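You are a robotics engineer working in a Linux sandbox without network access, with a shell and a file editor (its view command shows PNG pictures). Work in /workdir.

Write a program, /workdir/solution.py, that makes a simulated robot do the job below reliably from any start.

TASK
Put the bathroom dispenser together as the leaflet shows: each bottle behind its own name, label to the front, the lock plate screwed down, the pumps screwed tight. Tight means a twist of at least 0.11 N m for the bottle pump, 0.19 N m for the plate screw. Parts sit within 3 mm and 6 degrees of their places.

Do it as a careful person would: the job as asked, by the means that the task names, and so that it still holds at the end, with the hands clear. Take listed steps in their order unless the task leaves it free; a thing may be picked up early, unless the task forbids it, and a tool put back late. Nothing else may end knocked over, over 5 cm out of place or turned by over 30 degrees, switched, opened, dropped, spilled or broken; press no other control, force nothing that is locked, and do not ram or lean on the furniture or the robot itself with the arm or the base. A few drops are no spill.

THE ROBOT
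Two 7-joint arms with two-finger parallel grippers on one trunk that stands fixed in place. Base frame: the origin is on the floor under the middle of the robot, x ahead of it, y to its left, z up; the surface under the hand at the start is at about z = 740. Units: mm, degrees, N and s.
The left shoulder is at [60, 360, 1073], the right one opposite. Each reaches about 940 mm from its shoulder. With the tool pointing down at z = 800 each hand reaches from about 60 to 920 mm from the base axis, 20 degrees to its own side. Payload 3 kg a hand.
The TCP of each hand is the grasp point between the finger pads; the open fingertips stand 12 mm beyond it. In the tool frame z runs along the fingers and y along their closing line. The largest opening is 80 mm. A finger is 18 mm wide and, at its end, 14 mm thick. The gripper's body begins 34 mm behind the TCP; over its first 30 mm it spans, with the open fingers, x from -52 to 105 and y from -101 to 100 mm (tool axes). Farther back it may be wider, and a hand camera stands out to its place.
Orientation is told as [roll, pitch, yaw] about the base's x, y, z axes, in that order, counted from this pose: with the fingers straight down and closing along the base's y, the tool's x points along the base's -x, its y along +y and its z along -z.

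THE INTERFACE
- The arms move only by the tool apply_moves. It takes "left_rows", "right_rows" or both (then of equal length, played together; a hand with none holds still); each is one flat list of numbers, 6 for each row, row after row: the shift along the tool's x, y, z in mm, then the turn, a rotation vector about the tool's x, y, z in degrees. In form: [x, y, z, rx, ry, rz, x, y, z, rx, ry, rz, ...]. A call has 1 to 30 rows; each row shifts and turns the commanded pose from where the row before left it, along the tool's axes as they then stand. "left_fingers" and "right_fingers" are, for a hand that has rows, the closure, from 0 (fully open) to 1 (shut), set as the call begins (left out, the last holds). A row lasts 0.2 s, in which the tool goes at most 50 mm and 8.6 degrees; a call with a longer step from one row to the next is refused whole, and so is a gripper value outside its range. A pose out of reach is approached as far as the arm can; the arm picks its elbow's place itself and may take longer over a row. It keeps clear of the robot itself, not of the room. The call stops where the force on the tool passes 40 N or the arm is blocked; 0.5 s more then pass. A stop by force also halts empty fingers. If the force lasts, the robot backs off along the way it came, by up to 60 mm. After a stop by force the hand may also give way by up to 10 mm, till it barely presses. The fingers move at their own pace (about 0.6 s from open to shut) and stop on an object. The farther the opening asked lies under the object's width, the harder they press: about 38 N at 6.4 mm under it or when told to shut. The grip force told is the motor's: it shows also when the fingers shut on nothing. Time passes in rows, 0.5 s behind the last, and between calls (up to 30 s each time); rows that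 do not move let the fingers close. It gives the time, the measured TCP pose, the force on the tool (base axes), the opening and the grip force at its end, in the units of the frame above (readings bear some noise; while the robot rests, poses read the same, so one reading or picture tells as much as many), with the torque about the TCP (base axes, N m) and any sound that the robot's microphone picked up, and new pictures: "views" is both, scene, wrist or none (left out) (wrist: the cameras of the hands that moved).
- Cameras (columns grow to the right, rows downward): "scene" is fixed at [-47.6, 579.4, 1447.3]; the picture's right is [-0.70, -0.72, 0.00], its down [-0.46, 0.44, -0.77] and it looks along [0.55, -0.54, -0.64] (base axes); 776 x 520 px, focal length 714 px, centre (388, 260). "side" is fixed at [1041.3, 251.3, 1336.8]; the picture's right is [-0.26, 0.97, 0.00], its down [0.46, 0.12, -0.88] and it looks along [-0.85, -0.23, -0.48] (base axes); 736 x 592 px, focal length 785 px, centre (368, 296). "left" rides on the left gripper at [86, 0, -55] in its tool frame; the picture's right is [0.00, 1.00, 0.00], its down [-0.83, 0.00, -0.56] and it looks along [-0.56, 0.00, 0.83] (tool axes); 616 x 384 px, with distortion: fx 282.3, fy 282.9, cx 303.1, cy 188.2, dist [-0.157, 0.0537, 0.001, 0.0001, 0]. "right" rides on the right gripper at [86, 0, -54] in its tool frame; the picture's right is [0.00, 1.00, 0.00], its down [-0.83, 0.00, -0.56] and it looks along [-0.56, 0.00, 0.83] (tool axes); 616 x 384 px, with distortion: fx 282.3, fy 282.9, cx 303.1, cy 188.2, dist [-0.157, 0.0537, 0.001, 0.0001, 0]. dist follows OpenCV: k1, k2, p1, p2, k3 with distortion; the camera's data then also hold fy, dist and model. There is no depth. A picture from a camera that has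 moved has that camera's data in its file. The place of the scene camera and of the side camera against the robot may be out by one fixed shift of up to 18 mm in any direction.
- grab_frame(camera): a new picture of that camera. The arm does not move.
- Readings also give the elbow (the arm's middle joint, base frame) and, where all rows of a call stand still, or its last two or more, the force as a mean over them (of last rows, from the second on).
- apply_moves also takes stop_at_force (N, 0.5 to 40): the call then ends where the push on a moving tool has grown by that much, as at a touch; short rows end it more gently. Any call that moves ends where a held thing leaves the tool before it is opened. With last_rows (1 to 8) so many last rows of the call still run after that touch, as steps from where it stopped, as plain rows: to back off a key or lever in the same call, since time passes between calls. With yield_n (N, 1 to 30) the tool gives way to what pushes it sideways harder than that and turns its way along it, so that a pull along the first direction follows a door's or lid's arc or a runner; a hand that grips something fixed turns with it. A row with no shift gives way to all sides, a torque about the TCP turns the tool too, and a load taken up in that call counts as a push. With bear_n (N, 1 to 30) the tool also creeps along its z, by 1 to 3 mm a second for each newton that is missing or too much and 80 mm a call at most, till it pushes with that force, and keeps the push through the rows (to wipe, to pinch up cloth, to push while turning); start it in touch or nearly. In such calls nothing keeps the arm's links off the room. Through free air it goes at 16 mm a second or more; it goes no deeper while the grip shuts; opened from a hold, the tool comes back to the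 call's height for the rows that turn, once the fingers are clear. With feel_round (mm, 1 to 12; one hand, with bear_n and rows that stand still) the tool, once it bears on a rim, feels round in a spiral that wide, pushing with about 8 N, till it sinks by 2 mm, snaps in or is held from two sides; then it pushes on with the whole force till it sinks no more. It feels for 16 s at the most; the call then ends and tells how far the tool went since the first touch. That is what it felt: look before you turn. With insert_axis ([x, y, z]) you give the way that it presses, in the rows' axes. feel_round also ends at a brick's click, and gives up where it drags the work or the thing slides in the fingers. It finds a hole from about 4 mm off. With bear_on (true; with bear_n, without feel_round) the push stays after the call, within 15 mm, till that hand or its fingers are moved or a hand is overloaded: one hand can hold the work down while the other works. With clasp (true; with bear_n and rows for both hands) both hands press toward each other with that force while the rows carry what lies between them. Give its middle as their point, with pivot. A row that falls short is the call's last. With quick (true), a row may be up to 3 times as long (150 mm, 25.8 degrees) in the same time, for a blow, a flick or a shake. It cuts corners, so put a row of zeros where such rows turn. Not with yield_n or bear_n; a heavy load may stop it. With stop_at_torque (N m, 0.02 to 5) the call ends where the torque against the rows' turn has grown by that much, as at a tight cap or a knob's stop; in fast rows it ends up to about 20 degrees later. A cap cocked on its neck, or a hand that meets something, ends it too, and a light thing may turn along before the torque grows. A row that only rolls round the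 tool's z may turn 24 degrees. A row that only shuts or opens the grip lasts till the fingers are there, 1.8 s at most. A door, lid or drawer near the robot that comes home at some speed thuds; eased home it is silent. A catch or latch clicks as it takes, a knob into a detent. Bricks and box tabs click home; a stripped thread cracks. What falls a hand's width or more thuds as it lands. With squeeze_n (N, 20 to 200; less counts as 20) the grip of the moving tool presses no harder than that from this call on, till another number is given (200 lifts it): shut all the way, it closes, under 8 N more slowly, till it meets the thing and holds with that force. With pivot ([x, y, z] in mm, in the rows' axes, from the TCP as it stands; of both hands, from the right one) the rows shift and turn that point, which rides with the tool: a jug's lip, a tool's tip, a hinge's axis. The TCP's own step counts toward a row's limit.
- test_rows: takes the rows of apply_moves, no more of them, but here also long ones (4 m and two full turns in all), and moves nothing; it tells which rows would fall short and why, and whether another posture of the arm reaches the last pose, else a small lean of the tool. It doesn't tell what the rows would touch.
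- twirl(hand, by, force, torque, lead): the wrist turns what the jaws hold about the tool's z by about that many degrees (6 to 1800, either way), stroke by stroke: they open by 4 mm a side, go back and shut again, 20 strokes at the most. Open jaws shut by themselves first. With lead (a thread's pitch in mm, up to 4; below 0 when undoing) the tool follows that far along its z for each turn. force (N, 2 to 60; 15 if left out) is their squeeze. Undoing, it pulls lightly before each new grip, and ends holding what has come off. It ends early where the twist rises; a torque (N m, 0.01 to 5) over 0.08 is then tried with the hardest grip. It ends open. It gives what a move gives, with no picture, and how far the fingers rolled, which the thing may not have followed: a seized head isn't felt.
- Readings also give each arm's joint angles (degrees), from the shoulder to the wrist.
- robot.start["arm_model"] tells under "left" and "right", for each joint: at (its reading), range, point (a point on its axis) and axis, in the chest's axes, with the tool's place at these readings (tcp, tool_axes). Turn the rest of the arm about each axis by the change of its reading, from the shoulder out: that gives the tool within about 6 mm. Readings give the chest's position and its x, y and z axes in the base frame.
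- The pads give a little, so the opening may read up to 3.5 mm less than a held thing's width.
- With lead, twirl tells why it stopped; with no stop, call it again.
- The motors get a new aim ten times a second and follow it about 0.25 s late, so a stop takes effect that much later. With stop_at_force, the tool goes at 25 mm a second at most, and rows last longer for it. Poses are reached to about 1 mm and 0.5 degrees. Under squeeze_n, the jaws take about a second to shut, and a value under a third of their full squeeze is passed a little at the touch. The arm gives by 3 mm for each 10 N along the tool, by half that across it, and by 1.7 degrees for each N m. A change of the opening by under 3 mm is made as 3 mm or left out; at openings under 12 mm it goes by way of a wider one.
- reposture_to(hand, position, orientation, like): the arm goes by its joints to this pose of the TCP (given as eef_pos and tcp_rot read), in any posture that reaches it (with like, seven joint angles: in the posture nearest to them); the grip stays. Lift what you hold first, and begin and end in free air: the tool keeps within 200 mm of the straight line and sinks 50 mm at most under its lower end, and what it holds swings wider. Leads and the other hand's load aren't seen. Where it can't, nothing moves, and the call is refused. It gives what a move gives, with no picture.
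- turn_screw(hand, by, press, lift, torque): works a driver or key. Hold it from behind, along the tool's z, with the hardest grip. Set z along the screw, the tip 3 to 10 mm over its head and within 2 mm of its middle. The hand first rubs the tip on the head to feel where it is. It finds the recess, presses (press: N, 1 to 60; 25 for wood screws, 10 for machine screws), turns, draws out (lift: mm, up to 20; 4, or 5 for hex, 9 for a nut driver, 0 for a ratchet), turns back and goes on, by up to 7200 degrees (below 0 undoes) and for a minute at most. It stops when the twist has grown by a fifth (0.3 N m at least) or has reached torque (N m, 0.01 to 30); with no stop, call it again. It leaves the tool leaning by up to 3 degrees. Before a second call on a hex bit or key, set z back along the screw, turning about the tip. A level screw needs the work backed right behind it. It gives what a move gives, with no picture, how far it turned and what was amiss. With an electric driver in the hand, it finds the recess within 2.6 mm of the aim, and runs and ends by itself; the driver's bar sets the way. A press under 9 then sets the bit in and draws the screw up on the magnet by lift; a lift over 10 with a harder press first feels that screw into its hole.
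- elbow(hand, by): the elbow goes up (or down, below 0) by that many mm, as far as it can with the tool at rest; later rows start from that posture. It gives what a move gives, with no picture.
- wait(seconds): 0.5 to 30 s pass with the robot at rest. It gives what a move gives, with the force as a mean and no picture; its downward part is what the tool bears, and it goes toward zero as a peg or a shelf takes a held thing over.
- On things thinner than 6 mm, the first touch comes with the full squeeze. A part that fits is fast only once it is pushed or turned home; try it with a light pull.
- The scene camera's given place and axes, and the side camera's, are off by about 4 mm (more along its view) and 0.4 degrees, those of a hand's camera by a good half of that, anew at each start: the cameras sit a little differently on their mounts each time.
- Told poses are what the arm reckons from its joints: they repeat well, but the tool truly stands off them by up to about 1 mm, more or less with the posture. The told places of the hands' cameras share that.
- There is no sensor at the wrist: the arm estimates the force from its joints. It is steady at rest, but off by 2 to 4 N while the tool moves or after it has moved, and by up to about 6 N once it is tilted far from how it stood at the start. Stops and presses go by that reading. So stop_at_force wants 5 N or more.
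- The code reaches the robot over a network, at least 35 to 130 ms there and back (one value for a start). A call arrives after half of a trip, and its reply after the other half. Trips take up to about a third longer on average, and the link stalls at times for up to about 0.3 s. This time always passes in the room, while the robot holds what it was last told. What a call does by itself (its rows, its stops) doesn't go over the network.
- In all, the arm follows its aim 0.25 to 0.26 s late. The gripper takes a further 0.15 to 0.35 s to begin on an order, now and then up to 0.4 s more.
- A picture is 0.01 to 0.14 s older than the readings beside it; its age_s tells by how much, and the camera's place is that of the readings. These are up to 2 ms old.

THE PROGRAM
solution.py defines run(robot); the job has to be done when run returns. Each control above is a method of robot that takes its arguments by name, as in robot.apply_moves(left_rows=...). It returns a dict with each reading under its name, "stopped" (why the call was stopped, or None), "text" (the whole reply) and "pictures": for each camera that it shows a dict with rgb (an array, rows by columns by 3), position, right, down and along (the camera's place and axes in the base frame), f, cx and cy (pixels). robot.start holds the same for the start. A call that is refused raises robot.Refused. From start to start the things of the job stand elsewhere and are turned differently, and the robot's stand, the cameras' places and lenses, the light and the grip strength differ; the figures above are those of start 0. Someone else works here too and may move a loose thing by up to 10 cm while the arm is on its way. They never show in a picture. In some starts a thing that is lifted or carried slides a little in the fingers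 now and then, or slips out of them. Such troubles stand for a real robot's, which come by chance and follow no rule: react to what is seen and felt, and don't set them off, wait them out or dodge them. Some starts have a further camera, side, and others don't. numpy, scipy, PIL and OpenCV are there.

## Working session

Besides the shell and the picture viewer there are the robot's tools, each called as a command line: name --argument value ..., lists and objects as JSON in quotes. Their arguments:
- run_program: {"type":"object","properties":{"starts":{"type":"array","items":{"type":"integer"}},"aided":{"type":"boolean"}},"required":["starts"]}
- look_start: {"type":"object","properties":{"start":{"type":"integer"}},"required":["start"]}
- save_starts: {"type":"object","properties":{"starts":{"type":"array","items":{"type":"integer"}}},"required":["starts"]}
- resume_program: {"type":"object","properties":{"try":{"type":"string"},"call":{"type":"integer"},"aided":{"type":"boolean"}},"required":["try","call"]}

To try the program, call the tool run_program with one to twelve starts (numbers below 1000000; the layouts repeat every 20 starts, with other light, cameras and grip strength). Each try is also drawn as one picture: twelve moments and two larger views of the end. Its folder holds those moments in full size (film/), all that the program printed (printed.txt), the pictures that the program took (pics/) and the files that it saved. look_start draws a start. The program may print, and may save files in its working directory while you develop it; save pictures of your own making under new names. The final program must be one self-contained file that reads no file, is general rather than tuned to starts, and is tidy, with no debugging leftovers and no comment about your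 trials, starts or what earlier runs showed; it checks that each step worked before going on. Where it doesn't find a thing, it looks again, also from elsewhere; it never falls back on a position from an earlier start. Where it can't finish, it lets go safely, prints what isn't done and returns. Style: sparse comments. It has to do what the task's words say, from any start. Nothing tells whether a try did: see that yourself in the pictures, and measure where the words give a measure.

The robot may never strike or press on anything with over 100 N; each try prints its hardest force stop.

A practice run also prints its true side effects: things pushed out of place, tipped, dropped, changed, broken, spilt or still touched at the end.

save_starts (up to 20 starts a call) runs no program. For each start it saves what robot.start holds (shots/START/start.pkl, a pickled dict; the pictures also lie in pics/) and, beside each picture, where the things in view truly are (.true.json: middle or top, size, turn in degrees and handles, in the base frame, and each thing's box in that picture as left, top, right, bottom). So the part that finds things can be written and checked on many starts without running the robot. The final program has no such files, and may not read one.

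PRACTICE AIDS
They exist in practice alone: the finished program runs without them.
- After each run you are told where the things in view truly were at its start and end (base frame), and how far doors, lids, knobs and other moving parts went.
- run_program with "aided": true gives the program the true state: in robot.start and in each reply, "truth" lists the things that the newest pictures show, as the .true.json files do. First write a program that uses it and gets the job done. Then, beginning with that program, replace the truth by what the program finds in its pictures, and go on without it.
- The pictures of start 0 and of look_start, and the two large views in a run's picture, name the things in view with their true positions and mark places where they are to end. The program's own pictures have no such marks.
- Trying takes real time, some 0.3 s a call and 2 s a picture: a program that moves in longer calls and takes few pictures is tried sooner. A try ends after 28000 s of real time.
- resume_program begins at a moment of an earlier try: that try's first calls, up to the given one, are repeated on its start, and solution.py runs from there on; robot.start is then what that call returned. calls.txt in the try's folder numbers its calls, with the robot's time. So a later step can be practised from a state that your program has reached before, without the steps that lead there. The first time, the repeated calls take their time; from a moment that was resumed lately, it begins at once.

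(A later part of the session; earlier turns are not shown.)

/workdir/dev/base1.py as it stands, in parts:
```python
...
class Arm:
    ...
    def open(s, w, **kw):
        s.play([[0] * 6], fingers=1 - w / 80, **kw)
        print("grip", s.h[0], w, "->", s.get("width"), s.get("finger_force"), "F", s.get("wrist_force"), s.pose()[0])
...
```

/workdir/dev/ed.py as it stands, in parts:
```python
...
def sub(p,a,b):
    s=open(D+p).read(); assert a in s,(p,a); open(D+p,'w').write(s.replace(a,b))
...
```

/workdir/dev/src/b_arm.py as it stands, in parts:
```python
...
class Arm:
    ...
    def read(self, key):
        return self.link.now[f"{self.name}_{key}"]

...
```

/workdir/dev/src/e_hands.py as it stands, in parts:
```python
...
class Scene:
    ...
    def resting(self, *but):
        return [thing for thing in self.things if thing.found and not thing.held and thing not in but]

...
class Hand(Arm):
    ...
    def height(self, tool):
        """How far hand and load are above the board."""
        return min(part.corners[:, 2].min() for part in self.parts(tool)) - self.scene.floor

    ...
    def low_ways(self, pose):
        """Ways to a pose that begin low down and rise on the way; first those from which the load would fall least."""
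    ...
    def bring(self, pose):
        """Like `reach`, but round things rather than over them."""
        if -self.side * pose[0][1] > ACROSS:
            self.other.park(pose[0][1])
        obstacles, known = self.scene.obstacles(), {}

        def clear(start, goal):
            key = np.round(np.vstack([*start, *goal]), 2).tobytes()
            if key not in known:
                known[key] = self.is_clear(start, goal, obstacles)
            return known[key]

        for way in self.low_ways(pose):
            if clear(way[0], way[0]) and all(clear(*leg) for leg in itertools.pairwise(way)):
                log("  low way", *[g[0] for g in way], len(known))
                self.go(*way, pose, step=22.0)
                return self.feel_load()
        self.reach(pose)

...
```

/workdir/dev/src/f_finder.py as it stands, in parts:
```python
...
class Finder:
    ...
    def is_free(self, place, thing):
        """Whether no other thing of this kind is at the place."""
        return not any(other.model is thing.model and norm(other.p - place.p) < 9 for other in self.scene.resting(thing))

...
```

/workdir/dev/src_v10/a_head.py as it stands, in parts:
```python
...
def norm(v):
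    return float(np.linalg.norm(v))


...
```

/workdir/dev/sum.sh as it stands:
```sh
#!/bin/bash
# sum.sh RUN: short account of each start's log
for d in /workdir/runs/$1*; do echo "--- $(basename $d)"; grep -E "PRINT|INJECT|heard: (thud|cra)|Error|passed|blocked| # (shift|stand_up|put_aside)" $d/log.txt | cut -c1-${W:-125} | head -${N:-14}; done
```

```bash
cd /workdir; cat dev/src/a_head.py dev/src/b_arm.py; cat dev/mock.py
```

```text
"""Assembles the bathroom dispenser with two arms, guided by the hand cameras.

Lengths are in mm, angles in degrees. A pose is a pair (position, rotation matrix).
"""
import itertools
from collections import Counter, namedtuple
from contextlib import suppress
from functools import cached_property, lru_cache, partial

import cv2
import numpy as np
from scipy.spatial import ConvexHull
from scipy.spatial.transform import Rotation

X, Y, Z = np.eye(3)
DOWN = np.diag([-1.0, 1.0, -1.0])
STILL = [0.0] * 6


class Trouble(Exception):
    """A step did not go as planned."""


def vec(*values):
    return np.array(values, float)


def norm(v):
    return float(np.linalg.norm(v))


def unit(v):
    return v / np.linalg.norm(v, axis=-1, keepdims=True)


def wrap(angle, period=360.0):
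    return (angle + period / 2) % period - period / 2


def spin(rotvec):
    return Rotation.from_rotvec(rotvec, degrees=True).as_matrix()


def rotvec_of(R):
    return Rotation.from_matrix(R).as_rotvec(degrees=True)


def heading(v):
    return float(np.degrees(np.arctan2(v[1], v[0])))


def at_height(p, z):
    return vec(p[0], p[1], z)


def swing_between(a, b):
    """Rotation vector of the least turn that takes direction a to b."""
    axis = np.cross(a, b)
    return axis / max(norm(axis), 1e-9) * np.degrees(np.arctan2(norm(axis), a @ b))


def pointing(yaw, pitch=0.0):
    """Tool pointing down at this yaw, then tipped about its own closing line."""
    return spin(Z * yaw) @ spin(Y * pitch) @ DOWN


def swing_twist(R):
    swing = swing_between(-Z, R[:, 2])
    return swing, heading((spin(-swing) @ R @ DOWN)[:, 0])


def upright(p, yaw=0.0):
    return vec(*p), spin(Z * yaw)


def compose(a, b):
    return a[0] + a[1] @ b[0], a[1] @ b[1]


def inverse(a):
    return -a[1].T @ a[0], a[1].T


def carry(pose, points):
    return pose[0] + np.asarray(points) @ pose[1].T


def raised(pose, height):
    return pose[0] + Z * height, pose[1]


def drawn(tool, distance):
    """A tool's pose, moved up as steeply as it can without moving along its closing line."""
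    p, R = tool
    return p + unit(Z - R[2, 1] * R[:, 1]) * distance, R


def backed(pose, distance):
    return pose[0] - pose[1][:, 2] * distance, pose[1]


def lattice(xs, ys, zs):
    return np.array(list(itertools.product(*map(np.atleast_1d, (xs, ys, zs)))), float)


def ring(centre, radius, n=24):
    angle = np.arange(n) * 2 * np.pi / n
    return vec(*centre) + radius * np.column_stack([np.cos(angle), np.sin(angle), np.zeros(n)])


# ---------------------------------------------------------------- motion

WRIST_BACK, WRIST_RADIUS = 207.0, 60.0


class Chain:
    """Kinematics of one arm, for many poses at once."""
    STRETCHED = 30.0

    def __init__(self, model, chest):
        self.at = np.radians(model["at"])
        self.low, self.high = np.radians(model["range"]).T
        self.point = np.array(model["point"]) + chest
        self.axis = unit(np.array(model["axis"]))
        self.tcp = np.array(model["tcp"]) + chest
        self.tool = Rotation.from_matrix(np.array(model["tool_axes"]).T).as_matrix()

    def forward(self, q):
        R, t = np.tile(np.eye(3), (len(q), 1, 1)), np.zeros((len(q), 3))
        points, axes = [], []
        for j in range(7):
            points.append(R @ self.point[j] + t)
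            axes.append(R @ self.axis[j])
            R = R @ Rotation.from_rotvec((q[:, j] - self.at[j])[:, None] * self.axis[j]).as_matrix()
            t = points[-1] - R @ self.point[j]
        return R @ self.tcp + t, R @ self.tool, np.stack(points, 1), np.stack(axes, 1)

    def solve(self, p, R, seed, steps=30):
        """Joint angles near the seed, their least distance from a limit (-1 if none), the wrist's knuckles."""
        q = np.radians(seed)
        for _ in range(steps):
            tip, tool, points, axes = self.forward(q)
            error = np.hstack([(p - tip) / 300, Rotation.from_matrix(R @ tool.transpose(0, 2, 1)).as_rotvec()])
            J = np.concatenate([np.cross(axes, tip[:, None] - points) / 300, axes], 2)
            step = (J @ np.linalg.solve(J.transpose(0, 2, 1) @ J + 1e-3 * np.eye(6), error[..., None]))[..., 0]
            step *= np.minimum(1, 0.5 / (np.abs(step).max(1, keepdims=True) + 1e-9))
            q = np.clip(q + step, self.low, self.high)
        room = np.degrees(np.minimum(q - self.low, self.high - q).min(1))
        room = np.minimum(room, np.degrees(q[:, 3]) - self.STRETCHED)
        return np.degrees(q), np.where(np.linalg.norm(error, axis=1) < 0.004, room, -1), points[:, 5]


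class Arm:
    WRIST_MID = -45.0

    def __init__(self, link, name):
        self.link, self.name = link, name
        self.side = 1 if name == "left" else -1
        self.chain = Chain(link.now["arm_model"][name], vec(*link.now["chest position"]))
        self.shoulder = self.chain.point[0]
        self.aim = self.pose
        self.aim_known, self.strained = True, False

    def read(self, key):
        return self.link.now[f"{self.name}_{key}"]

    @property
    def pose(self):
        R = Rotation.from_euler("xyz", self.read("tcp_rot"), degrees=True).as_matrix() @ DOWN
        return vec(*self.read("eef_pos")), R

    @property
    def width(self):
        return self.read("width")

    def bearing(self, p, R):
        return heading(p - WRIST_BACK * R[:, 2] - self.shoulder)

    def wrist_angle(self, p, R, near=WRIST_MID):
        """Rough angle of the last joint at this pose, with the elbow up."""
        return near + wrap(self.side * (swing_twist(R)[1] - self.bearing(p, R)) - near)

    def yaw_for(self, p, wrist):
        return heading(p - self.shoulder) + self.side * wrist

    def seed(self, p, R):
        return [-self.side * self.bearing(p, R), 5, 0, 115, 0, 60, self.wrist_angle(p, R)]

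    def postures(self, poses):
        p, R = (np.array(v) for v in zip(*poses))
        return self.chain.solve(p, R, np.array([self.seed(*pose) for pose in poses]))

    def room(self, poses):
        """How far the joints stay from their limits at each pose; -1 if out of reach."""
        return self.postures(poses)[1]

    def path(self, start, goal, wrist, step, turn):
        """Poses along a straight line, turning the way that the wrist has room for."""
        (p0, R0), (p1, R1) = start, goal
        (s0, t0), (s1, t1) = swing_twist(R0), swing_twist(R1)
        twist = wrap(t1 - t0)
        if abs(twist) > 25:
            change = self.wrist_angle(p1, R1) - self.wrist_angle(p0, R0, wrist)
            change = self.side * change + wrap(self.bearing(p1, R1) - self.bearing(p0, R0))
            twist = change + wrap(twist - change)
        n = max(1, int(np.ceil(max(norm(p1 - p0) / step, norm([twist, *(s1 - s0)]) / turn))))
        while True:
            poses = [(p0 + f * (p1 - p0), spin(s0 + f * (s1 - s0)) @ pointing(t0 + f * twist)) for f in np.arange(n + 1) / n]
            if max(norm(rotvec_of(a[1].T @ b[1])) for a, b in zip(poses, poses[1:])) <= turn + 0.01:
                return poses, wrist + self.side * twist
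            n += 1

    def way(self, goals, step, turn):
        """The paths from one pose to the next, joined. Each corner occurs twice."""
        way, wrist = [], self.wrist_angle(*goals[0], self.read("joint angles")[6])
        for start, goal in zip(goals, goals[1:]):
            poses, wrist = self.path(start, goal, wrist, step, turn)
            way += poses
        return way

    def rows(self, goals, step=45.0, turn=8.4):
        way = self.way([self.aim, *goals], step, turn)
        return [np.round([*(a[1].T @ (b[0] - a[0])), *rotvec_of(a[1].T @ b[1])], 5) for a, b in zip(way, way[1:])]

    def play(self, rows, opening=None, **options):
        """Runs rows and keeps track of the commanded pose. Returns why they were stopped, or None."""
        if opening is not None:
            options[f"{self.name}_fingers"] = float(np.clip(1 - opening / 80, 0, 1))
        pivot = vec(*options.get("pivot", (0, 0, 0)))
        if "pivot" in options:
            options["pivot"] = pivot.tolist()
        for i in range(0, len(rows), 30):
            batch = rows[i:i + 30]
            reply = self.link.call("apply_moves", **{f"{self.name}_rows": [float(v) for r in batch for v in r]}, **options)
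            p, R = self.aim
            for row in batch:
                turned = R @ spin(row[3:])
                p, R = p + R @ (vec(*row[:3]) + pivot) - turned @ pivot, turned
            self.aim = p, R
            short = "out of reach" in reply["text"]
            self.strained |= short
            if reply["stopped"] or short or "bear_n" in options:
                self.aim, self.aim_known = self.pose, False
            if reply["stopped"] or short:
                return reply["stopped"] or "out of reach"
        return None

    def go(self, *goals, step=45.0, turn=8.4, rest=0, **options):
        """Moves through free air."""
        why = self.play(self.rows(goals, step, turn) + [STILL] * rest, **options)
        if why:
            raise Trouble(f"the {self.name} arm was stopped: {why}")
        (p, R), (true_p, true_R) = self.aim, self.pose
        share = 0.3 if self.aim_known else 1.0
        self.aim = p + share * (true_p - p), R @ spin(share * rotvec_of(R.T @ true_R))
        self.aim_known = True

    def shift(self, by, **options):
        self.go((self.aim[0] + by, self.aim[1]), **options)

    def settle(self, pose, local=(0, 0, 0), tolerance=0.45):
        """Repeats the move to a pose till this point of the tool is where it should be."""
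        for _ in range(4):
            self.go(pose, step=10.0)
            error = carry(pose, local) - carry(self.pose, local)
            if norm(error[:2]) < tolerance and abs(error[2]) < 2 * tolerance:
                break

    def sink(self, pose, force=10.0, step=5.0):
        """Moves gently to a pose. Returns whether it touched something on the way."""
        return bool(self.play(self.rows([pose], step, 2.0), stop_at_force=force))

    def grip(self, opening, squeeze=None):
        self.play([STILL], opening, **({"squeeze_n": squeeze} if squeeze else {}))
        return self.width

    def roll(self, angle, step=23.0, **options):
        n = int(np.ceil(abs(angle) / step))
        return self.play([[0, 0, 0, 0, 0, angle / n]] * n, **options)

    def press(self, force, rows=3):
        """Bears on what is under the tool. Returns the height at which it rests."""
        self.play([STILL] * rows, bear_n=force)
        return self.pose[0][2]

    def unwind(self, p, R):
        """Goes to a pose in free air with the elbow up."""
        q = self.postures([(p, R)])[0][0]
        angles = Rotation.from_matrix(R @ DOWN).as_euler("xyz", degrees=True)
        self.link.call("reposture_to", hand=self.name, position=p.tolist(), orientation=angles.tolist(), like=q.tolist())
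        self.aim, self.aim_known = self.pose, False


class Link:
    """The robot's controls, and the latest readings."""

    def __init__(self, robot):
        self.robot, self.now = robot, robot.start

    def call(self, control, **arguments):
        try:
            self.now = getattr(self.robot, control)(**arguments)
        except self.robot.Refused as refusal:
            raise Trouble(f"{control} was refused: {refusal}")
        return self.now
# dry run without physics or pictures: checks reach and clearance of the planned moves
exec(open('/workdir/dev/lab.py').read())
import json, traceback
CENTRES={0:(428,50),1:(428,-100),2:(378,-100),3:(378,-50),4:(378,0),5:(478,0),6:(478,50),7:(428,-100),8:(478,-50),9:(528,-100),10:(428,-50),11:(478,-100),12:(428,-100),13:(478,-100),14:(478,-150),15:(478,0),16:(478,-50),17:(578,0),18:(528,-150),19:(528,-150)}
def log(*a):
    if os.environ.get("L") and "low way" in a[0]: print(CUR["step"],*[np.round(x) if not isinstance(x,str) else "" for x in a])
def st(*a): pass
def checkpoint(*a): pass
def vs_truth(t): return ''
NOTES=[]; CUR=dict(step='')
class Mock:
    class Refused(Exception): pass
    def __init__(s,n):
        s.start=pickle.load(open(f'/workdir/shots/{n}/start.pkl','rb')); s.now=dict(s.start); s.job=None; s.width={}; s.strokes=0; s.seen={}
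    def note(s,key,value):
        key=(CUR['step'],key)
        if value<s.seen.get(key,(1e9,))[0]: s.seen[key]=(value,)
    def reposture_to(s,hand,position,orientation,like):
        s.now.update({hand+'_eef_pos':position,hand+'_tcp_rot':orientation,hand+'_joint angles':like,'stopped':None}); return dict(s.now)
    def twirl(s,hand,by,force,lead):
        p=s.now[hand+'_eef_pos']; s.now[hand+'_eef_pos']=[p[0],p[1],p[2]-lead*by/360]; return dict(s.now)
    def apply_moves(s,**a):
        h=s.job.left if 'left_rows' in a else s.job.right; n=h.name; rows=np.reshape(a[n+'_rows'],(-1,6)); p,R=h.pose; pivot=vec(*a.get('pivot',(0,0,0)))
        q=np.array([s.now[n+'_joint angles']]); text=''
        if n+'_fingers' in a: s.now[n+'_width']=80*(1-a[n+'_fingers']) if a[n+'_fingers']<1 else s.width.get(n,0)
        obs=[(t,Obstacles([t])) for t in s.job.scene.resting()]
        other=Obstacles([h.other.body])
        for r in rows:
            if not r.any(): continue
            if norm(r[:3])>50 or (norm(r[3:])>8.6 and (norm(r[3:5])>0 or abs(r[5])>24)): raise s.Refused('row too long %s'%r)
            T=R@spin(r[3:]); p,R=p+R@(r[:3]+pivot)-T@pivot,T
            seed=np.array([h.seed(p,R)]); seed[0,6]=h.wrist_angle(p,R,q[0,6])
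            Q,room,elb=h.chain.solve(np.array([p,p]),np.array([R,R]),np.vstack([seed,q]),15)
            k=0 if room[0]>5 and abs(Q[0]-q[0]).max()<40 else 1 if room[1]>=0 else 0
            q=Q[k:k+1]
            if 'bear_n' in a and 'pivot' not in a: p=p-Z*r[5]/120
            if room.max()<2:
                s.note(n+' reach',room.max())
                if os.environ.get('V'): print(CUR['step'],n,p,R[:,2],swing_twist(R)[1],q[0].round())
            for part in h.parts((p,R)):
                for t,o in obs:
                    if t.name=='floor' or norm(t.middle-part.p)<420:
                        g=o.clearance(part.model,part.pose) if part.model is not (h.load and h.load.model) or 'stop_at_force' not in a else 9
                        if g<-2 and t.name=='screw' and os.environ.get('V'): print(CUR['step'],n,p,R[:,2],h.width,t.p,g,[f.name for f in traceback.extract_stack()][-7:-3])
                        if g<0 and t is not CUR.get('target'): s.note('%s %s hits %s'%(n,'load' if h.load and part.model is h.load.model else 'hand',t.name),g)
            g=other.clearance(gripper(round(h.width)),(p,R))
            if g<25: s.note('hands near',g)
        stopped=None
        if 'stop_at_torque' in a: s.strokes+=1; stopped='torque' if s.strokes%2==0 and 'pivot' in a else None
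        s.now.update({n+'_eef_pos':p.tolist(),n+'_tcp_rot':Rotation.from_matrix(R@DOWN).as_euler('xyz',degrees=True).tolist(),n+'_joint angles':q[0].tolist(),'stopped':stopped,'text':text,n+'_torque':[0,0,0.5*('bear_n' in a)]})
        return dict(s.now)
Hand.view=lambda self: Sight(self.lens,self.pose,self.width,self.in_the_way(self.pose))
def _refit(self,t,v,*a): t.match=1; return 1
Scene.refit=_refit
centre_of=lambda m,g,v,*n: g
Finder.faces=lambda self,b,v:{0:1}
def fit(t,*a,**k): t.match=1; return 1
shank_offset=lambda *a:0
Job.say=lambda *a:None
def _rn(self,pump):
    hand,views=self.looker(pump.p),[]
    for _ in range(2): views.append(hand.look_at(ring(pump.at(0, 0, 25), 28), pump, views, distances=(180,), pitches=(12, 5)))
    pump.pose=(pump.p,spin(Z*0)); return 20
Finder.read_nozzle=_rn
Job.gauge_bit=lambda *a:None
def _rd(self,y,rest): screw=self.screw_in[y]; hand=self.looker(screw.p); hand.reach((screw.p+Z*30,pointing(self.stroke_start(hand,screw))),20); screw.pose=upright(self.plate.at(0,y,9)); self.proud[screw]=rest
Job.run_down=_rd
_close=Hand.close_on
def _c(self,t,g): self.link.robot.width[self.name]=g.width or 6; return _close(self,t,g)
Hand.close_on=_c
_lower=Hand.lower
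def _l(self,pose,*a):
    self.sink(self.holding_at(pose)); return 0.0
Hand.lower=_l
for name in 'seat_bottle take_plate lay_plate start_screw take_driver return_driver tighten_screw set_pump tighten_pump hand_over'.split():
    def w(f,name=name):
        def g(self,*a):
            old=CUR['step']; CUR['step']=name
            r=f(self,*a); CUR['step']=old; return r
        return g
    if hasattr(Job,name): setattr(Job,name,w(getattr(Job,name)))
_take=Mover.take
def _t(self,t,plan):
    CUR['target']=t
    if plan: NOTES.append('%s:%s%.1f'%(t.name[:6],plan.hand.name[0],plan.cost))
    return _take(self,t,plan)
Mover.take=_t
def setup(n,rng):
    m=Mock(n); job=Job(Link(m)); m.job=job; B=vec(*CENTRES[n],750); T={}
    for f in glob.glob(f'/workdir/shots/{n}/pics/*.true.json'):
        J=json.load(open(f))
        for t in (J if isinstance(J,list) else J['things']): T[t['name'],tuple(t['centre'])]=t
    def survey():
        for h in job.hands: h.park()
        job.board.pose=upright(B); job.holder.pose=upright(B+(85,0,0)); job.plate.pose=upright(B+(-20,0,12)); job.driver.pose=(B+(-100,42,16.8),spin(Z*-90)@spin(Y*92.8))
        for b,at,y in zip(job.bottles,((-75,300),(70,290),(-10,205)),POCKETS):
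            t=[t for (k,_),t in T.items() if k.startswith(b.name[:5]) and 'bottle' in k]
            b.pose=upright(at_height(t[0]['centre'],750) if t else B+(*at,0),(t[0]['yaw']+90 if t and not os.environ.get('RND') else rng.uniform(0,360))); job.pocket[b]=y; job.labelled.add(b)
        ly=[t for (k,_),t in T.items() if 'screw' in k and 'driver' not in k and t['tilt']>30]
        for s,at in zip(job.screws,SCREW_HOLES): s.pose=upright(B+(*at,20)); s.pass_to(job.board)
        for s,t in zip(job.screws[::-1],ly): s.carrier=None; s.pose=(at_height(t['centre'],755.2),spin(Z*rng.uniform(0,360))@spin(Y*78))
        for s,at in zip(job.pumps,STANDS): s.pose=upright(B+(*at,113)); s.pass_to(job.board)
        for t in job.scene.things+[job.board]: t.found=True
    job.survey=survey
    return m,job
if __name__=='__main__':
  for n in map(int,sys.argv[1:]):
    m,job=setup(n,np.random.default_rng(n+int(os.environ.get('RND',0)))); NOTES.clear(); t0=time.time()
    try: job.assemble()
    except Exception as e: print('   EXC',traceback.format_exc()[-400:] if not isinstance(e,Trouble) else e)
    print('L%d %s %.0fs'%(n,CENTRES[n],time.time()-t0),' '.join(NOTES))
    print('    ','; '.join('%s: %s %.0f'%(*k,v[0]) for k,v in m.seen.items()),flush=True)
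```

```bash
cd /workdir; cp -r dev/src dev/src_v11; python3 - <<'E'
exec(open('/workdir/dev/ed.py').read())
sub('e_hands.py','''        for way in self.low_ways(pose):
            if clear''','''        for way in self.low_ways(pose) if self.height(self.aim) < 130 else ():
            if clear''')
sub('f_finder.py','''        return not any(other.model is thing.model and norm(other.p - place.p) < 9 for other in self.scene.resting(thing))''','''        kind = next((kind for kind in (self.bottles, self.screws, self.pumps) if thing in kind), ())
        return not any(other in kind and norm(other.p - place.p) < 9 for other in self.scene.resting(thing))''')
E
cat dev/ed.py; dev/mk.sh dev/src/dbg.py dev/e14.py; (L=1 timeout 500 python3 dev/mock.py 17 > /tmp/m1.txt 2>&1 &  timeout 500 python3 dev/mock.py 18 0 6 14 > /tmp/m2.txt 2>&1; wait); cut -c1-250 /tmp/m1.txt; cut -c1-600 /tmp/m2.txt
```

```text
D='/workdir/dev/src/'
def sub(p,a,b):
    s=open(D+p).read(); assert a in s,(p,a); open(D+p,'w').write(s.replace(a,b))
def between(p,a,b,new):
    s=open(D+p).read(); i=s.index(a); j=s.index(b,i+1) if b else len(s); open(D+p,'w').write(s[:i]+new+s[j:])
2680 solution.py
src:234: UserWarning: Gimbal lock detected. Setting third angle to zero since it is not possible to uniquely determine all angles.
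seat_bottle  [568. 205. 884.] [593. -70. 884.] [593. -70. 920.] [663. -70. 920.] 26
seat_bottle  [503. 300. 884.] [593.  70. 884.] [593.  70. 920.] [663.  70. 920.] 43
seat_bottle  [661. 290. 868.] [663. 180. 868.] [ 663.  180. 1022.] [ 663.   -0. 1022.] 273
start_screw  [478.  85. 823.] [559. -62. 823.] [559. -62. 943.] [ 663. -122.  943.] 58
start_screw  [524. 208. 794.] [594. 157. 842.] [594. 157. 980.] [654. 122. 980.] 17
hand_over  [478. -50. 796.] [503.  82. 868.] [503.  82. 868.] [503.  82. 868.] 8
tighten_screw  [503.  38. 917.] [548.  -0. 917.] [548.  -0. 968.] [548.  -0. 968.] 10
tighten_screw  [548.  -0. 968.] [606. -77. 958.] [ 606.  -77. 1096.] [ 667. -112. 1096.] 17
return_driver  [503.  82. 868.] [478. -50. 796.] [478. -50. 796.] [478. -50. 796.] 7
hand_over  [478. -50. 861.] [521.  35. 912.] [521.  35. 912.] [521.  35. 912.] 7
tighten_screw  [545.  85. 882.] [548.  -0. 958.] [548.  -0. 968.] [548.  -0. 968.] 6
tighten_screw  [548.  -0. 968.] [607.  77. 958.] [ 607.   77. 1096.] [ 668.  112. 1096.] 17
return_driver  [521.  35. 912.] [478. -50. 861.] [478. -50. 861.] [478. -50. 861.] 130
set_pump  [ 638. -225.  983.] [ 663. -190.  983.] [ 663. -190. 1026.] [ 663.  -70. 1026.] 15
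set_pump  [ 508. -205.  983.] [602. -35. 983.] [ 602.  -35. 1058.] [ 663.    0. 1058.] 13
set_pump  [ 548. -295.  983.] [602.  35. 983.] [ 602.   35. 1058.] [ 663.   70. 1058.] 15
L17 (578, 0) 43s lotion:l0.3 shampo:l0.0 lock p:r0.0 shower:l5.6 screw:r3.3 screw:r5.2 screwd:l0.7 screwd:r0.5 pump:r0.0 pump:r0.0 pump:r0.3
     seat_bottle: left hand hits lotion bottle -0; start_screw: right load hits stands -0; hand_over: hands near 13; set_pump: right load hits stands -6
L18 (528, -150) 31s lotion:r0.2 shampo:l0.3 lock p:r0.0 shower:l0.6 screw:r2.9 screw:r2.9 screwd:l1.2 pump:r0.0 pump:r0.1 pump:r0.0
     start_screw: right load hits stands -0; hand_over: hands near 13; set_pump: right load hits stands -6
L0 (428, 50) 32s lotion:r4.1 shampo:r2.9 lock p:r0.4 shower:l0.0 screw:r3.4 screw:l4.2 screwd:l0.5 pump:r0.0 pump:l0.6 pump:l0.9
     start_screw: right load hits stands -0; start_screw: left load hits stands -0; hand_over: hands near 13; set_pump: right load hits stands -6; set_pump: left load hits stands -6
Could not tighten the pump on the shampoo bottle: the pump was not gripped well.
Could not tighten the pump on the shampoo bottle: the pump was not gripped well.
Could not tighten the pump on the shampoo bottle: the pump was not gripped well.
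Could not tighten the pump on the shampoo bottle: the pump was not gripped well.
Could not tighten the pump on the shampoo bottle: the pump was not gripped well.
Could not tighten the pump on the shampoo bottle: the pump was not gripped well.
Could not tighten the pump on the shampoo bottle: the pump was not gripped well.
Could not tighten the pump on the shampoo bottle: the pump was not gripped well.
L6 (478, 50) 31s lotion:l0.1 shampo:l1.0 lock p:r0.4 shower:l0.0 screw:l3.2 screw:l3.5 screwd:l0.5 pump:r0.0 pump:r0.2 pump:r0.4
     start_screw: left load hits stands -0; hand_over: hands near 13; set_pump: right load hits stands -6
L14 (478, -150) 29s lotion:r0.2 shampo:l0.3 lock p:r0.0 shower:l0.6 screw:r2.9 screw:r2.9 screwd:l1.2 pump:r0.0 pump:r1.0 pump:r0.1
     start_screw: right load hits stands -0; hand_over: hands near 13; set_pump: right load hits stands -6
```

run_program --starts '[37,60,70,72,73,74,75,76]' --aided true

```text
start 37: the program ran to its end; ended at 1229 s after 704 calls; force stops 0; side effects: none; picture: runs/050_start37/film.png
truly, at the start (base frame, mm): shampoo dispenser bottle middle [503.0, 300.0, 817.0], turned -90.0 degrees; shower gel dispenser bottle middle [661.0, 290.0, 817.0], turned 111.0 degrees; lotion dispenser bottle middle [568.0, 205.0, 817.0], turned -90.0 degrees; lock plate middle [558.0, 0.0, 764.0], turned -90.0 degrees; bottle pump middle [501.0, -205.0, 823.0], turned -90.0 degrees; bottle pump middle [541.0, -295.0, 823.0], turned -90.0 degrees; bottle pump middle [631.0, -225.0, 823.0], turned -90.0 degrees; plate screw middle [491.0, 178.0, 754.0], turned -86.0 degrees; plate screw middle [478.0, 85.0, 762.0], turned -90.0 degrees; cross screwdriver middle [478.0, -60.0, 765.0], turned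 -90.0 degrees; dispenser holder middle [663.0, 0.0, 811.0], turned -90.0 degrees; dispenser job board middle [578.0, 0.0, 800.0], turned -90.0 degrees; dispenser leaflet middle [838.0, -4.0, 873.0], turned -91.0 degrees
truly, at the end (base frame, mm): shampoo dispenser bottle middle [663.0, 70.0, 829.0], turned -90.0 degrees; shower gel dispenser bottle middle [663.0, -1.0, 829.0], turned -90.0 degrees; lotion dispenser bottle middle [662.0, -71.0, 829.0], turned -90.0 degrees; lock plate middle [661.0, 0.0, 875.0], turned -90.0 degrees; bottle pump middle [501.0, -205.0, 823.0], turned -90.0 degrees; bottle pump middle [541.0, -295.0, 823.0], turned -90.0 degrees; bottle pump middle [631.0, -225.0, 823.0], turned -90.0 degrees; plate screw middle [566.0, 109.0, 754.0], turned 93.0 degrees; plate screw middle [662.0, -123.0, 875.0], turned 31.0 degrees
Could not seat the shampoo bottle: the left arm was stopped: stopped in row 5 (left hand): the held thing left the tool; the commanded pose is now the measured one.
Could not seat the shampoo bottle: the left arm was stopped: stopped in row 12 (left hand): the held thing left the tool; the commanded pose is now the measured one.
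Could not seat the shower gel bottle: the right arm was stopped: stopped in row 4 (right hand): the held thing left the tool; the commanded pose is now the measured one.
Could not put in the left screw: the screw is not where it was.
Could not put in the left screw: no hand can get at the screw.
Could not put in the left screw: no hand can get at the screw.
Could not put in the left screw: no hand can get at the screw.
Could not put in the left screw: no hand can get at the screw.
Could not put in the left screw: no hand can get at the screw.
Could not put in the left screw: no hand can get at the screw.
Could not put in the left screw: no hand can get at the screw.
Not done: put in the left screw 12

start 60: the program ran to its end; ended at 1026 s after 646 calls; force stops 3, the hardest at 40 N; side effects: none; picture: runs/050_start60/film.png
truly, at the start (base frame, mm): shampoo dispenser bottle middle [353.0, 350.0, 817.0], turned -90.0 degrees; shower gel dispenser bottle middle [498.0, 340.0, 817.0], turned -90.0 degrees; lotion dispenser bottle middle [431.0, 248.0, 817.0], turned 115.0 degrees; lock plate middle [408.0, 50.0, 764.0], turned -90.0 degrees; bottle pump middle [351.0, -155.0, 823.0], turned -90.0 degrees; bottle pump middle [391.0, -190.0, 764.0], turned 63.0 degrees; bottle pump middle [501.0, -144.0, 765.0], turned -65.0 degrees; plate screw middle [328.0, 195.0, 762.0], turned -90.0 degrees; plate screw middle [328.0, 135.0, 762.0], turned -90.0 degrees; dispenser leaflet middle [690.0, 59.0, 873.0], turned -90.0 degrees; cross screwdriver middle [328.0, -10.0, 765.0], turned -90.0 degrees; dispenser holder middle [513.0, 50.0, 811.0], turned -90.0 degrees; dispenser job board middle [428.0, 50.0, 800.0], turned -90.0 degrees
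truly, at the end (base frame, mm): shampoo dispenser bottle middle [511.0, 120.0, 829.0], turned -90.0 degrees; shower gel dispenser bottle middle [511.0, 50.0, 829.0], turned -90.0 degrees; lotion dispenser bottle middle [512.0, -20.0, 829.0], turned -90.0 degrees; lock plate middle [511.0, 50.0, 875.0], turned -89.0 degrees; bottle pump middle [351.0, -155.0, 823.0], turned -90.0 degrees; bottle pump middle [391.0, -190.0, 764.0], turned 63.0 degrees; bottle pump middle [501.0, -144.0, 765.0], turned -65.0 degrees; plate screw middle [510.0, 172.0, 874.0], turned -172.0 degrees
Could not tighten the right screw: the right arm was stopped: stopped in row 15 (right hand): the held thing left the tool; the commanded pose is now the measured one.
Could not tighten the right screw: no hand can get at the screwdriver.
Could not tighten the right screw: no hand can get at the screwdriver.
Could not tighten the right screw: no hand can get at the screwdriver.
Could not tighten the right screw: no hand can get at the screwdriver.
Could not tighten the right screw: no hand can get at the screwdriver.
Could not tighten the right screw: no hand can get at the screwdriver.
Could not tighten the right screw: no hand can get at the screwdriver.
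Not done: tighten the right screw 10

start 70: the program ran to its end; ended at 1634 s after 926 calls; force stops 4, the hardest at 40 N; side effects: none; picture: runs/050_start70/film.png
truly, at the start (base frame, mm): shampoo dispenser bottle middle [366.0, 266.0, 817.0], turned -163.0 degrees; shower gel dispenser bottle middle [498.0, 240.0, 817.0], turned -90.0 degrees; lotion dispenser bottle middle [400.0, 158.0, 817.0], turned -26.0 degrees; lock plate middle [408.0, -50.0, 764.0], turned -90.0 degrees; bottle pump middle [351.0, -255.0, 823.0], turned -90.0 degrees; bottle pump middle [395.0, -316.0, 764.0], turned -94.0 degrees; bottle pump middle [481.0, -275.0, 823.0], turned -90.0 degrees; plate screw middle [338.0, 137.0, 753.0], turned 128.0 degrees; plate screw middle [354.0, 50.0, 753.0], turned 142.0 degrees; dispenser leaflet middle [685.0, -50.0, 873.0], turned -90.0 degrees; dispenser holder middle [513.0, -50.0, 811.0], turned -90.0 degrees; cross screwdriver middle [328.0, -110.0, 765.0], turned -90.0 degrees; dispenser job board middle [428.0, -50.0, 800.0], turned -90.0 degrees
truly, at the end (base frame, mm): shampoo dispenser bottle middle [512.0, 20.0, 829.0], turned -91.0 degrees; shower gel dispenser bottle middle [511.0, -50.0, 829.0], turned -91.0 degrees; lotion dispenser bottle middle [511.0, -120.0, 829.0], turned -91.0 degrees; lock plate middle [512.0, -50.0, 875.0], turned -90.0 degrees; bottle pump middle [504.0, -50.0, 860.0], turned -89.0 degrees; bottle pump middle [505.0, 20.0, 860.0], turned -91.0 degrees; bottle pump middle [504.0, -120.0, 860.0], turned -91.0 degrees; plate screw middle [512.0, 72.0, 873.0], turned -2.0 degrees; plate screw middle [510.0, -172.0, 873.0], turned 32.0 degrees

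start 72: the program ran to its end; ended at 1845 s after 1125 calls; force stops 0; side effects: none; picture: runs/050_start72/film.png
truly, at the start (base frame, mm): shampoo dispenser bottle middle [353.0, 200.0, 817.0], turned -90.0 degrees; shower gel dispenser bottle middle [498.0, 190.0, 817.0], turned -90.0 degrees; lotion dispenser bottle middle [427.0, 87.0, 817.0], turned -136.0 degrees; lock plate middle [408.0, -100.0, 764.0], turned -90.0 degrees; bottle pump middle [351.0, -305.0, 823.0], turned -90.0 degrees; bottle pump middle [392.0, -373.0, 764.0], turned -105.0 degrees; bottle pump middle [481.0, -325.0, 823.0], turned -90.0 degrees; plate screw middle [328.0, 45.0, 762.0], turned -90.0 degrees; plate screw middle [328.0, -15.0, 762.0], turned -90.0 degrees; dispenser leaflet middle [685.0, -112.0, 873.0], turned -90.0 degrees; cross screwdriver middle [328.0, -160.0, 765.0], turned -90.0 degrees; dispenser holder middle [513.0, -100.0, 811.0], turned -90.0 degrees; dispenser job board middle [428.0, -100.0, 800.0], turned -90.0 degrees
truly, at the end (base frame, mm): shampoo dispenser bottle middle [516.0, 13.0, 829.0], turned -91.0 degrees; shower gel dispenser bottle middle [516.0, -56.0, 829.0], turned -91.0 degrees; lotion dispenser bottle middle [515.0, -126.0, 829.0], turned -91.0 degrees; lock plate middle [515.0, -57.0, 875.0], turned -91.0 degrees; bottle pump middle [351.0, -305.0, 823.0], turned -90.0 degrees; bottle pump middle [392.0, -374.0, 764.0], turned -105.0 degrees; bottle pump middle [481.0, -325.0, 823.0], turned -90.0 degrees; plate screw middle [517.0, 66.0, 877.0], turned -67.0 degrees; plate screw middle [514.0, -178.0, 875.0], turned -162.0 degrees
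Could not seat the shower gel bottle: the right arm was stopped: stopped in row 3 (right hand): the held thing left the tool; the commanded pose is now the measured one.
Could not lay the lock plate: the lock plate does not come to rest in its place.
Could not turn in the left screw: the screw does not go down its thread.
Could not put in the left screw: the screw hangs in its thread.
Could not put in the left screw: the screw hangs in its thread.
Could not put in the left screw: the screw hangs in its thread.
Could not put in the left screw: the screw hangs in its thread.
Could not take stock: the screw slipped in the fingers.
Could not put in the left screw: the screw hangs in its thread.
Could not put in the left screw: the screw hangs in its thread.
Could not put in the left screw: the screw hangs in its thread.
Could not put in the left screw: the screw was not gripped well.
Not done: put in the left screw 12

start 73: the program ran to its end; ended at 2538 s after 1536 calls; force stops 1, the hardest at 40 N; side effects: none; picture: runs/050_start73/film.png
truly, at the start (base frame, mm): shampoo dispenser bottle middle [414.0, 183.0, 817.0], turned 51.0 degrees; shower gel dispenser bottle middle [548.0, 190.0, 817.0], turned -90.0 degrees; lotion dispenser bottle middle [482.0, 83.0, 817.0], turned 127.0 degrees; lock plate middle [458.0, -100.0, 764.0], turned -90.0 degrees; bottle pump middle [401.0, -305.0, 823.0], turned -90.0 degrees; bottle pump middle [465.0, -360.0, 764.0], turned -75.0 degrees; bottle pump middle [531.0, -325.0, 823.0], turned -90.0 degrees; plate screw middle [378.0, 45.0, 762.0], turned -90.0 degrees; plate screw middle [378.0, -15.0, 762.0], turned -90.0 degrees; dispenser leaflet middle [736.0, -129.0, 873.0], turned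 -92.0 degrees; dispenser holder middle [563.0, -100.0, 811.0], turned -90.0 degrees; cross screwdriver middle [378.0, -160.0, 765.0], turned -90.0 degrees; dispenser job board middle [478.0, -100.0, 800.0], turned -90.0 degrees
truly, at the end (base frame, mm): shampoo dispenser bottle middle [476.0, -11.0, 839.0], turned -71.0 degrees; shower gel dispenser bottle middle [499.0, -77.0, 835.0], turned -71.0 degrees; lotion dispenser bottle middle [523.0, -143.0, 832.0], turned -70.0 degrees; lock plate middle [501.0, -79.0, 881.0], turned -71.0 degrees; bottle pump middle [493.0, -81.0, 866.0], turned -69.0 degrees; bottle pump middle [479.0, -19.0, 870.0], turned 22.0 degrees; bottle pump middle [517.0, -147.0, 862.0], turned -71.0 degrees; plate screw middle [459.0, 36.0, 886.0], turned 117.0 degrees; plate screw middle [541.0, -194.0, 874.0], turned 117.0 degrees
Could not tighten the pump on the shampoo bottle: the pump does not get tight.
Could not tighten the pump on the shampoo bottle: the pump is not where it was.
Could not tighten the pump on the shampoo bottle: the pump is not where it was.
Could not tighten the pump on the shampoo bottle: the pump is not where it was.
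Could not tighten the pump on the shampoo bottle: the pump is not where it was.
Could not tighten the pump on the shampoo bottle: the fingers caught on the pump.
Could not tighten the pump on the shampoo bottle: the fingers met something on their way to the pump.
Could not tighten the pump on the shampoo bottle: the fingers met something on their way to the pump.
Not done: tighten the pump on the shampoo bottle 2

start 74: the program ran to its end; ended at 2249 s after 1252 calls; force stops 3, the hardest at 40 N; side effects: none; picture: runs/050_start74/film.png
truly, at the start (base frame, mm): shampoo dispenser bottle middle [403.0, 150.0, 817.0], turned -90.0 degrees; shower gel dispenser bottle middle [548.0, 140.0, 817.0], turned -90.0 degrees; lotion dispenser bottle middle [458.0, 43.0, 817.0], turned 147.0 degrees; lock plate middle [458.0, -150.0, 764.0], turned -90.0 degrees; bottle pump middle [401.0, -355.0, 823.0], turned -90.0 degrees; bottle pump middle [441.0, -445.0, 823.0], turned -90.0 degrees; bottle pump middle [531.0, -375.0, 823.0], turned -90.0 degrees; plate screw middle [378.0, -5.0, 762.0], turned -90.0 degrees; plate screw middle [378.0, -65.0, 762.0], turned -90.0 degrees; dispenser holder middle [563.0, -150.0, 811.0], turned -90.0 degrees; cross screwdriver middle [378.0, -210.0, 765.0], turned -90.0 degrees; dispenser job board middle [478.0, -150.0, 800.0], turned -90.0 degrees; dispenser leaflet middle [737.0, -143.0, 873.0], turned -90.0 degrees
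truly, at the end (base frame, mm): shampoo dispenser bottle middle [559.0, -80.0, 829.0], turned -90.0 degrees; shower gel dispenser bottle middle [560.0, -150.0, 829.0], turned -90.0 degrees; lotion dispenser bottle middle [561.0, -220.0, 829.0], turned -90.0 degrees; lock plate middle [561.0, -151.0, 875.0], turned 91.0 degrees; bottle pump middle [553.0, -150.0, 860.0], turned -90.0 degrees; bottle pump middle [552.0, -80.0, 860.0], turned -90.0 degrees; bottle pump middle [555.0, -220.0, 860.0], turned -89.0 degrees; plate screw middle [558.0, -28.0, 873.0], turned 118.0 degrees; plate screw middle [562.0, -272.0, 873.0], turned 116.0 degrees
Could not seat the lotion bottle: the right arm was stopped: stopped in row 22 (right hand): the held thing left the tool; the commanded pose is now the measured one.
Could not seat the lotion bottle: no hand can get at the lotion bottle.
Could not seat the lotion bottle: the lotion bottle is not where it was.
Could not seat the lotion bottle: the left arm was stopped: stopped in row 30 (left hand): the held thing left the tool; the commanded pose is now the measured one.
Could not take the lock plate: the right arm was stopped: stopped in row 4 (right hand): the force on the tool passed its limit at 40 N (the readings are from after the stop); the commanded pose is now the measured one.
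Could not take the lock plate: the lock plate was not gripped well.
Could not take the lock plate: the right arm was stopped: stopped in row 4 (right hand): the force on the tool passed its limit at 40 N (the readings are from after the stop); the commanded pose is now the measured one.
Could not seat the shower gel bottle: the right arm was stopped: stopped in row 15 (right hand): the held thing left the tool; the commanded pose is now the measured one.

start 75: the program ran to its end; ended at 1465 s after 883 calls; force stops 0; side effects: none; picture: runs/050_start75/film.png
truly, at the start (base frame, mm): shampoo dispenser bottle middle [403.0, 300.0, 817.0], turned -90.0 degrees; shower gel dispenser bottle middle [539.0, 271.0, 817.0], turned 93.0 degrees; lotion dispenser bottle middle [468.0, 205.0, 817.0], turned -90.0 degrees; lock plate middle [458.0, 0.0, 764.0], turned -90.0 degrees; bottle pump middle [401.0, -205.0, 823.0], turned -90.0 degrees; bottle pump middle [441.0, -295.0, 823.0], turned -90.0 degrees; bottle pump middle [531.0, -225.0, 823.0], turned -90.0 degrees; plate screw middle [359.0, 184.0, 754.0], turned 144.0 degrees; plate screw middle [378.0, 85.0, 762.0], turned -90.0 degrees; dispenser leaflet middle [739.0, -82.0, 873.0], turned -90.0 degrees; dispenser holder middle [563.0, 0.0, 811.0], turned -90.0 degrees; dispenser job board middle [478.0, 0.0, 800.0], turned -90.0 degrees; cross screwdriver middle [378.0, -60.0, 765.0], turned -90.0 degrees
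truly, at the end (base frame, mm): shampoo dispenser bottle middle [563.0, 70.0, 829.0], turned -91.0 degrees; shower gel dispenser bottle middle [562.0, 0.0, 829.0], turned -91.0 degrees; lotion dispenser bottle middle [562.0, -70.0, 829.0], turned -91.0 degrees; lock plate middle [562.0, 1.0, 875.0], turned -90.0 degrees; bottle pump middle [556.0, 0.0, 860.0], turned -90.0 degrees; bottle pump middle [556.0, 71.0, 860.0], turned -91.0 degrees; bottle pump middle [555.0, -70.0, 860.0], turned -90.0 degrees; plate screw middle [563.0, 122.0, 873.0], turned 16.0 degrees; plate screw middle [562.0, -122.0, 873.0], turned 111.0 degrees
Could not tighten the right screw: the fingers met something on their way to the screwdriver.

start 76: the program ran to its end; ended at 1433 s after 876 calls; force stops 3, the hardest at 40 N; side effects: none; picture: runs/050_start76/film.png
truly, at the start (base frame, mm): shampoo dispenser bottle middle [403.0, 250.0, 817.0], turned -90.0 degrees; shower gel dispenser bottle middle [559.0, 247.0, 817.0], turned 52.0 degrees; lotion dispenser bottle middle [468.0, 155.0, 817.0], turned -90.0 degrees; lock plate middle [458.0, -50.0, 764.0], turned -90.0 degrees; bottle pump middle [401.0, -255.0, 823.0], turned -90.0 degrees; bottle pump middle [441.0, -345.0, 823.0], turned -90.0 degrees; bottle pump middle [531.0, -275.0, 823.0], turned -90.0 degrees; plate screw middle [378.0, 95.0, 762.0], turned -90.0 degrees; plate screw middle [378.0, 35.0, 762.0], turned -90.0 degrees; dispenser leaflet middle [736.0, -50.0, 873.0], turned -91.0 degrees
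truly, at the end (base frame, mm): shampoo dispenser bottle middle [561.0, 21.0, 829.0], turned -91.0 degrees; shower gel dispenser bottle middle [562.0, -49.0, 829.0], turned -91.0 degrees; lotion dispenser bottle middle [562.0, -119.0, 829.0], turned -91.0 degrees; lock plate middle [562.0, -49.0, 875.0], turned -90.0 degrees; bottle pump middle [555.0, -49.0, 860.0], turned -90.0 degrees; bottle pump middle [555.0, 21.0, 860.0], turned -92.0 degrees; bottle pump middle [555.0, -119.0, 860.0], turned -90.0 degrees; plate screw middle [561.0, 73.0, 873.0], turned 113.0 degrees; plate screw middle [562.0, -171.0, 873.0], turned 109.0 degrees
Could not put the screwdriver back: the right arm was stopped: out of reach.
```

```bash
cd /workdir; N=30 W=140 dev/sum.sh 050 | cut -c1-140
```

```text
--- 050_start37
 174 PRINT Could not seat the shampoo bottle: the left arm was stopped: stopped in row 5 (left hand): the held thing left the tool; the comm
 247 PRINT Could not seat the shampoo bottle: the left arm was stopped: stopped in row 12 (left hand): the held thing left the tool; the com
 362 PRINT Could not seat the shower gel bottle: the right arm was stopped: stopped in row 4 (right hand): the held thing left the tool; the
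 704 PRINT Could not put in the left screw: the screw is not where it was.
 800 PRINT Could not put in the left screw: no hand can get at the screw.
 867 PRINT Could not put in the left screw: no hand can get at the screw.
 938 PRINT Could not put in the left screw: no hand can get at the screw.
1009 PRINT Could not put in the left screw: no hand can get at the screw.
1080 PRINT Could not put in the left screw: no hand can get at the screw.
1148 PRINT Could not put in the left screw: no hand can get at the screw.
1215 PRINT Could not put in the left screw: no hand can get at the screw.
1215 PRINT Not done: put in the left screw 12
--- 050_start60
 647    >> stopped in row 9 (left hand): the force on the tool passed its limit at 40 N (the readings are from after the stop); the commande
 656    >> stopped in row 8 (left hand): the force on the tool passed its limit at 40 N (the readings are from after the stop); the commande
 666    >> stopped in row 3 (left hand): the force on the tool passed its limit at 40 N (the readings are from after the stop); the commande
 825    >> heard: thud
 825 PRINT Could not tighten the right screw: the right arm was stopped: stopped in row 15 (right hand): the held thing left the tool; the c
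 896 # shift screwdriver  call 543
 896 PRINT Could not tighten the right screw: no hand can get at the screwdriver.
 915 # shift screwdriver  call 558
 915 PRINT Could not tighten the right screw: no hand can get at the screwdriver.
 938 # shift screwdriver  call 574
 938 PRINT Could not tighten the right screw: no hand can get at the screwdriver.
 956 # shift screwdriver  call 589
 956 PRINT Could not tighten the right screw: no hand can get at the screwdriver.
 974 # shift screwdriver  call 604
 974 PRINT Could not tighten the right screw: no hand can get at the screwdriver.
 992 # shift screwdriver  call 619
 992 PRINT Could not tighten the right screw: no hand can get at the screwdriver.
1010 # shift screwdriver  call 634
1010 PRINT Could not tighten the right screw: no hand can get at the screwdriver.
1010 PRINT Not done: tighten the right screw 10
--- 050_start70
 698    >> stopped in row 9 (left hand): the force on the tool passed its limit at 40 N (the readings are from after the stop); the commande
 708    >> stopped in row 6 (left hand): the force on the tool passed its limit at 40 N (the readings are from after the stop); the commande
 793    >> stopped in row 9 (right hand): the force on the tool passed its limit at 40 N (the readings are from after the stop); the command
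 804    >> stopped in row 7 (right hand): the force on the tool passed its limit at 40 N (the readings are from after the stop); the command
1326 # stand_up pump   call 780
1326 # shift pump  call 780
--- 050_start72
 236 PRINT Could not seat the shower gel bottle: the right arm was stopped: stopped in row 3 (right hand): the held thing left the tool; the
 388 PRINT Could not lay the lock plate: the lock plate does not come to rest in its place.
 984 PRINT Could not turn in the left screw: the screw does not go down its thread.
1077 PRINT Could not put in the left screw: the screw hangs in its thread.
1185 PRINT Could not put in the left screw: the screw hangs in its thread.
1296 PRINT Could not put in the left screw: the screw hangs in its thread.
1416 PRINT Could not put in the left screw: the screw hangs in its thread.
1452 PRINT Could not take stock: the screw slipped in the fingers.
1532 PRINT Could not put in the left screw: the screw hangs in its thread.
1647 PRINT Could not put in the left screw: the screw hangs in its thread.
1754 PRINT Could not put in the left screw: the screw hangs in its thread.
1824 PRINT Could not put in the left screw: the screw was not gripped well.
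1824 PRINT Not done: put in the left screw 12
--- 050_start73
 702    >> stopped in row 6 (right hand): the force on the tool passed its limit at 40 N (the readings are from after the stop); the command
1283 # stand_up pump   call 789
1283 # shift pump  call 789
1900 PRINT Could not tighten the pump on the shampoo bottle: the pump does not get tight.
2219 PRINT Could not tighten the pump on the shampoo bottle: the pump is not where it was.
2296 PRINT Could not tighten the pump on the shampoo bottle: the pump is not where it was.
2356 PRINT Could not tighten the pump on the shampoo bottle: the pump is not where it was.
2406 PRINT Could not tighten the pump on the shampoo bottle: the pump is not where it was.
2445 PRINT Could not tighten the pump on the shampoo bottle: the fingers caught on the pump.
2497 PRINT Could not tighten the pump on the shampoo bottle: the fingers met something on their way to the pump.
2523 PRINT Could not tighten the pump on the shampoo bottle: the fingers met something on their way to the pump.
2523 PRINT Not done: tighten the pump on the shampoo bottle 2
--- 050_start74
 133 PRINT Could not seat the lotion bottle: the right arm was stopped: stopped in row 22 (right hand): the held thing left the tool; the co
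 203 # stand_up lotion bottle   call 93
 203 # shift lotion bottle  call 93
 203 PRINT Could not seat the lotion bottle: no hand can get at the lotion bottle.
 266 # stand_up lotion bottle   call 116
 266 # shift lotion bottle  call 116
 366 PRINT Could not seat the lotion bottle: the lotion bottle is not where it was.
 425 # stand_up lotion bottle   call 178
 450 PRINT Could not seat the lotion bottle: the left arm was stopped: stopped in row 30 (left hand): the held thing left the tool; the comm
 484 # stand_up lotion bottle   call 210
 484 # put_aside left call 210
 660 # shift lock plate  call 309
 668    >> stopped in row 4 (right hand): the force on the tool passed its limit at 40 N (the readings are from after the stop); the command
 668 PRINT Could not take the lock plate: the right arm was stopped: stopped in row 4 (right hand): the force on the tool passed its limit a
 689 # shift lock plate  call 328
 711 PRINT Could not take the lock plate: the lock plate was not gripped well.
 740 # shift lock plate  call 357
 750    >> stopped in row 4 (right hand): the force on the tool passed its limit at 40 N (the readings are from after the stop); the command
 750 PRINT Could not take the lock plate: the right arm was stopped: stopped in row 4 (right hand): the force on the tool passed its limit a
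 770 # shift lock plate  call 376
 840 PRINT Could not seat the shower gel bottle: the right arm was stopped: stopped in row 15 (right hand): the held thing left the tool; th
 877 # shift lock plate  call 430
1453    >> stopped in row 9 (right hand): the force on the tool passed its limit at 40 N (the readings are from after the stop); the command
--- 050_start75
 789    >> stopped in row 7 (right hand): the arm was blocked (hand on something outside); the commanded pose is now the measured one
 789 PRINT Could not tighten the right screw: the fingers met something on their way to the screwdriver.
--- 050_start76
 620    >> stopped in row 7 (left hand): the force on the tool passed its limit at 40 N (the readings are from after the stop); the commande
 652    >> stopped in row 8 (left hand): the force on the tool passed its limit at 40 N (the readings are from after the stop); the commande
 721    >> stopped in row 6 (right hand): the force on the tool passed its limit at 40 N (the readings are from after the stop); the command
 893 PRINT Could not put the screwdriver back: the right arm was stopped: out of reach.
```

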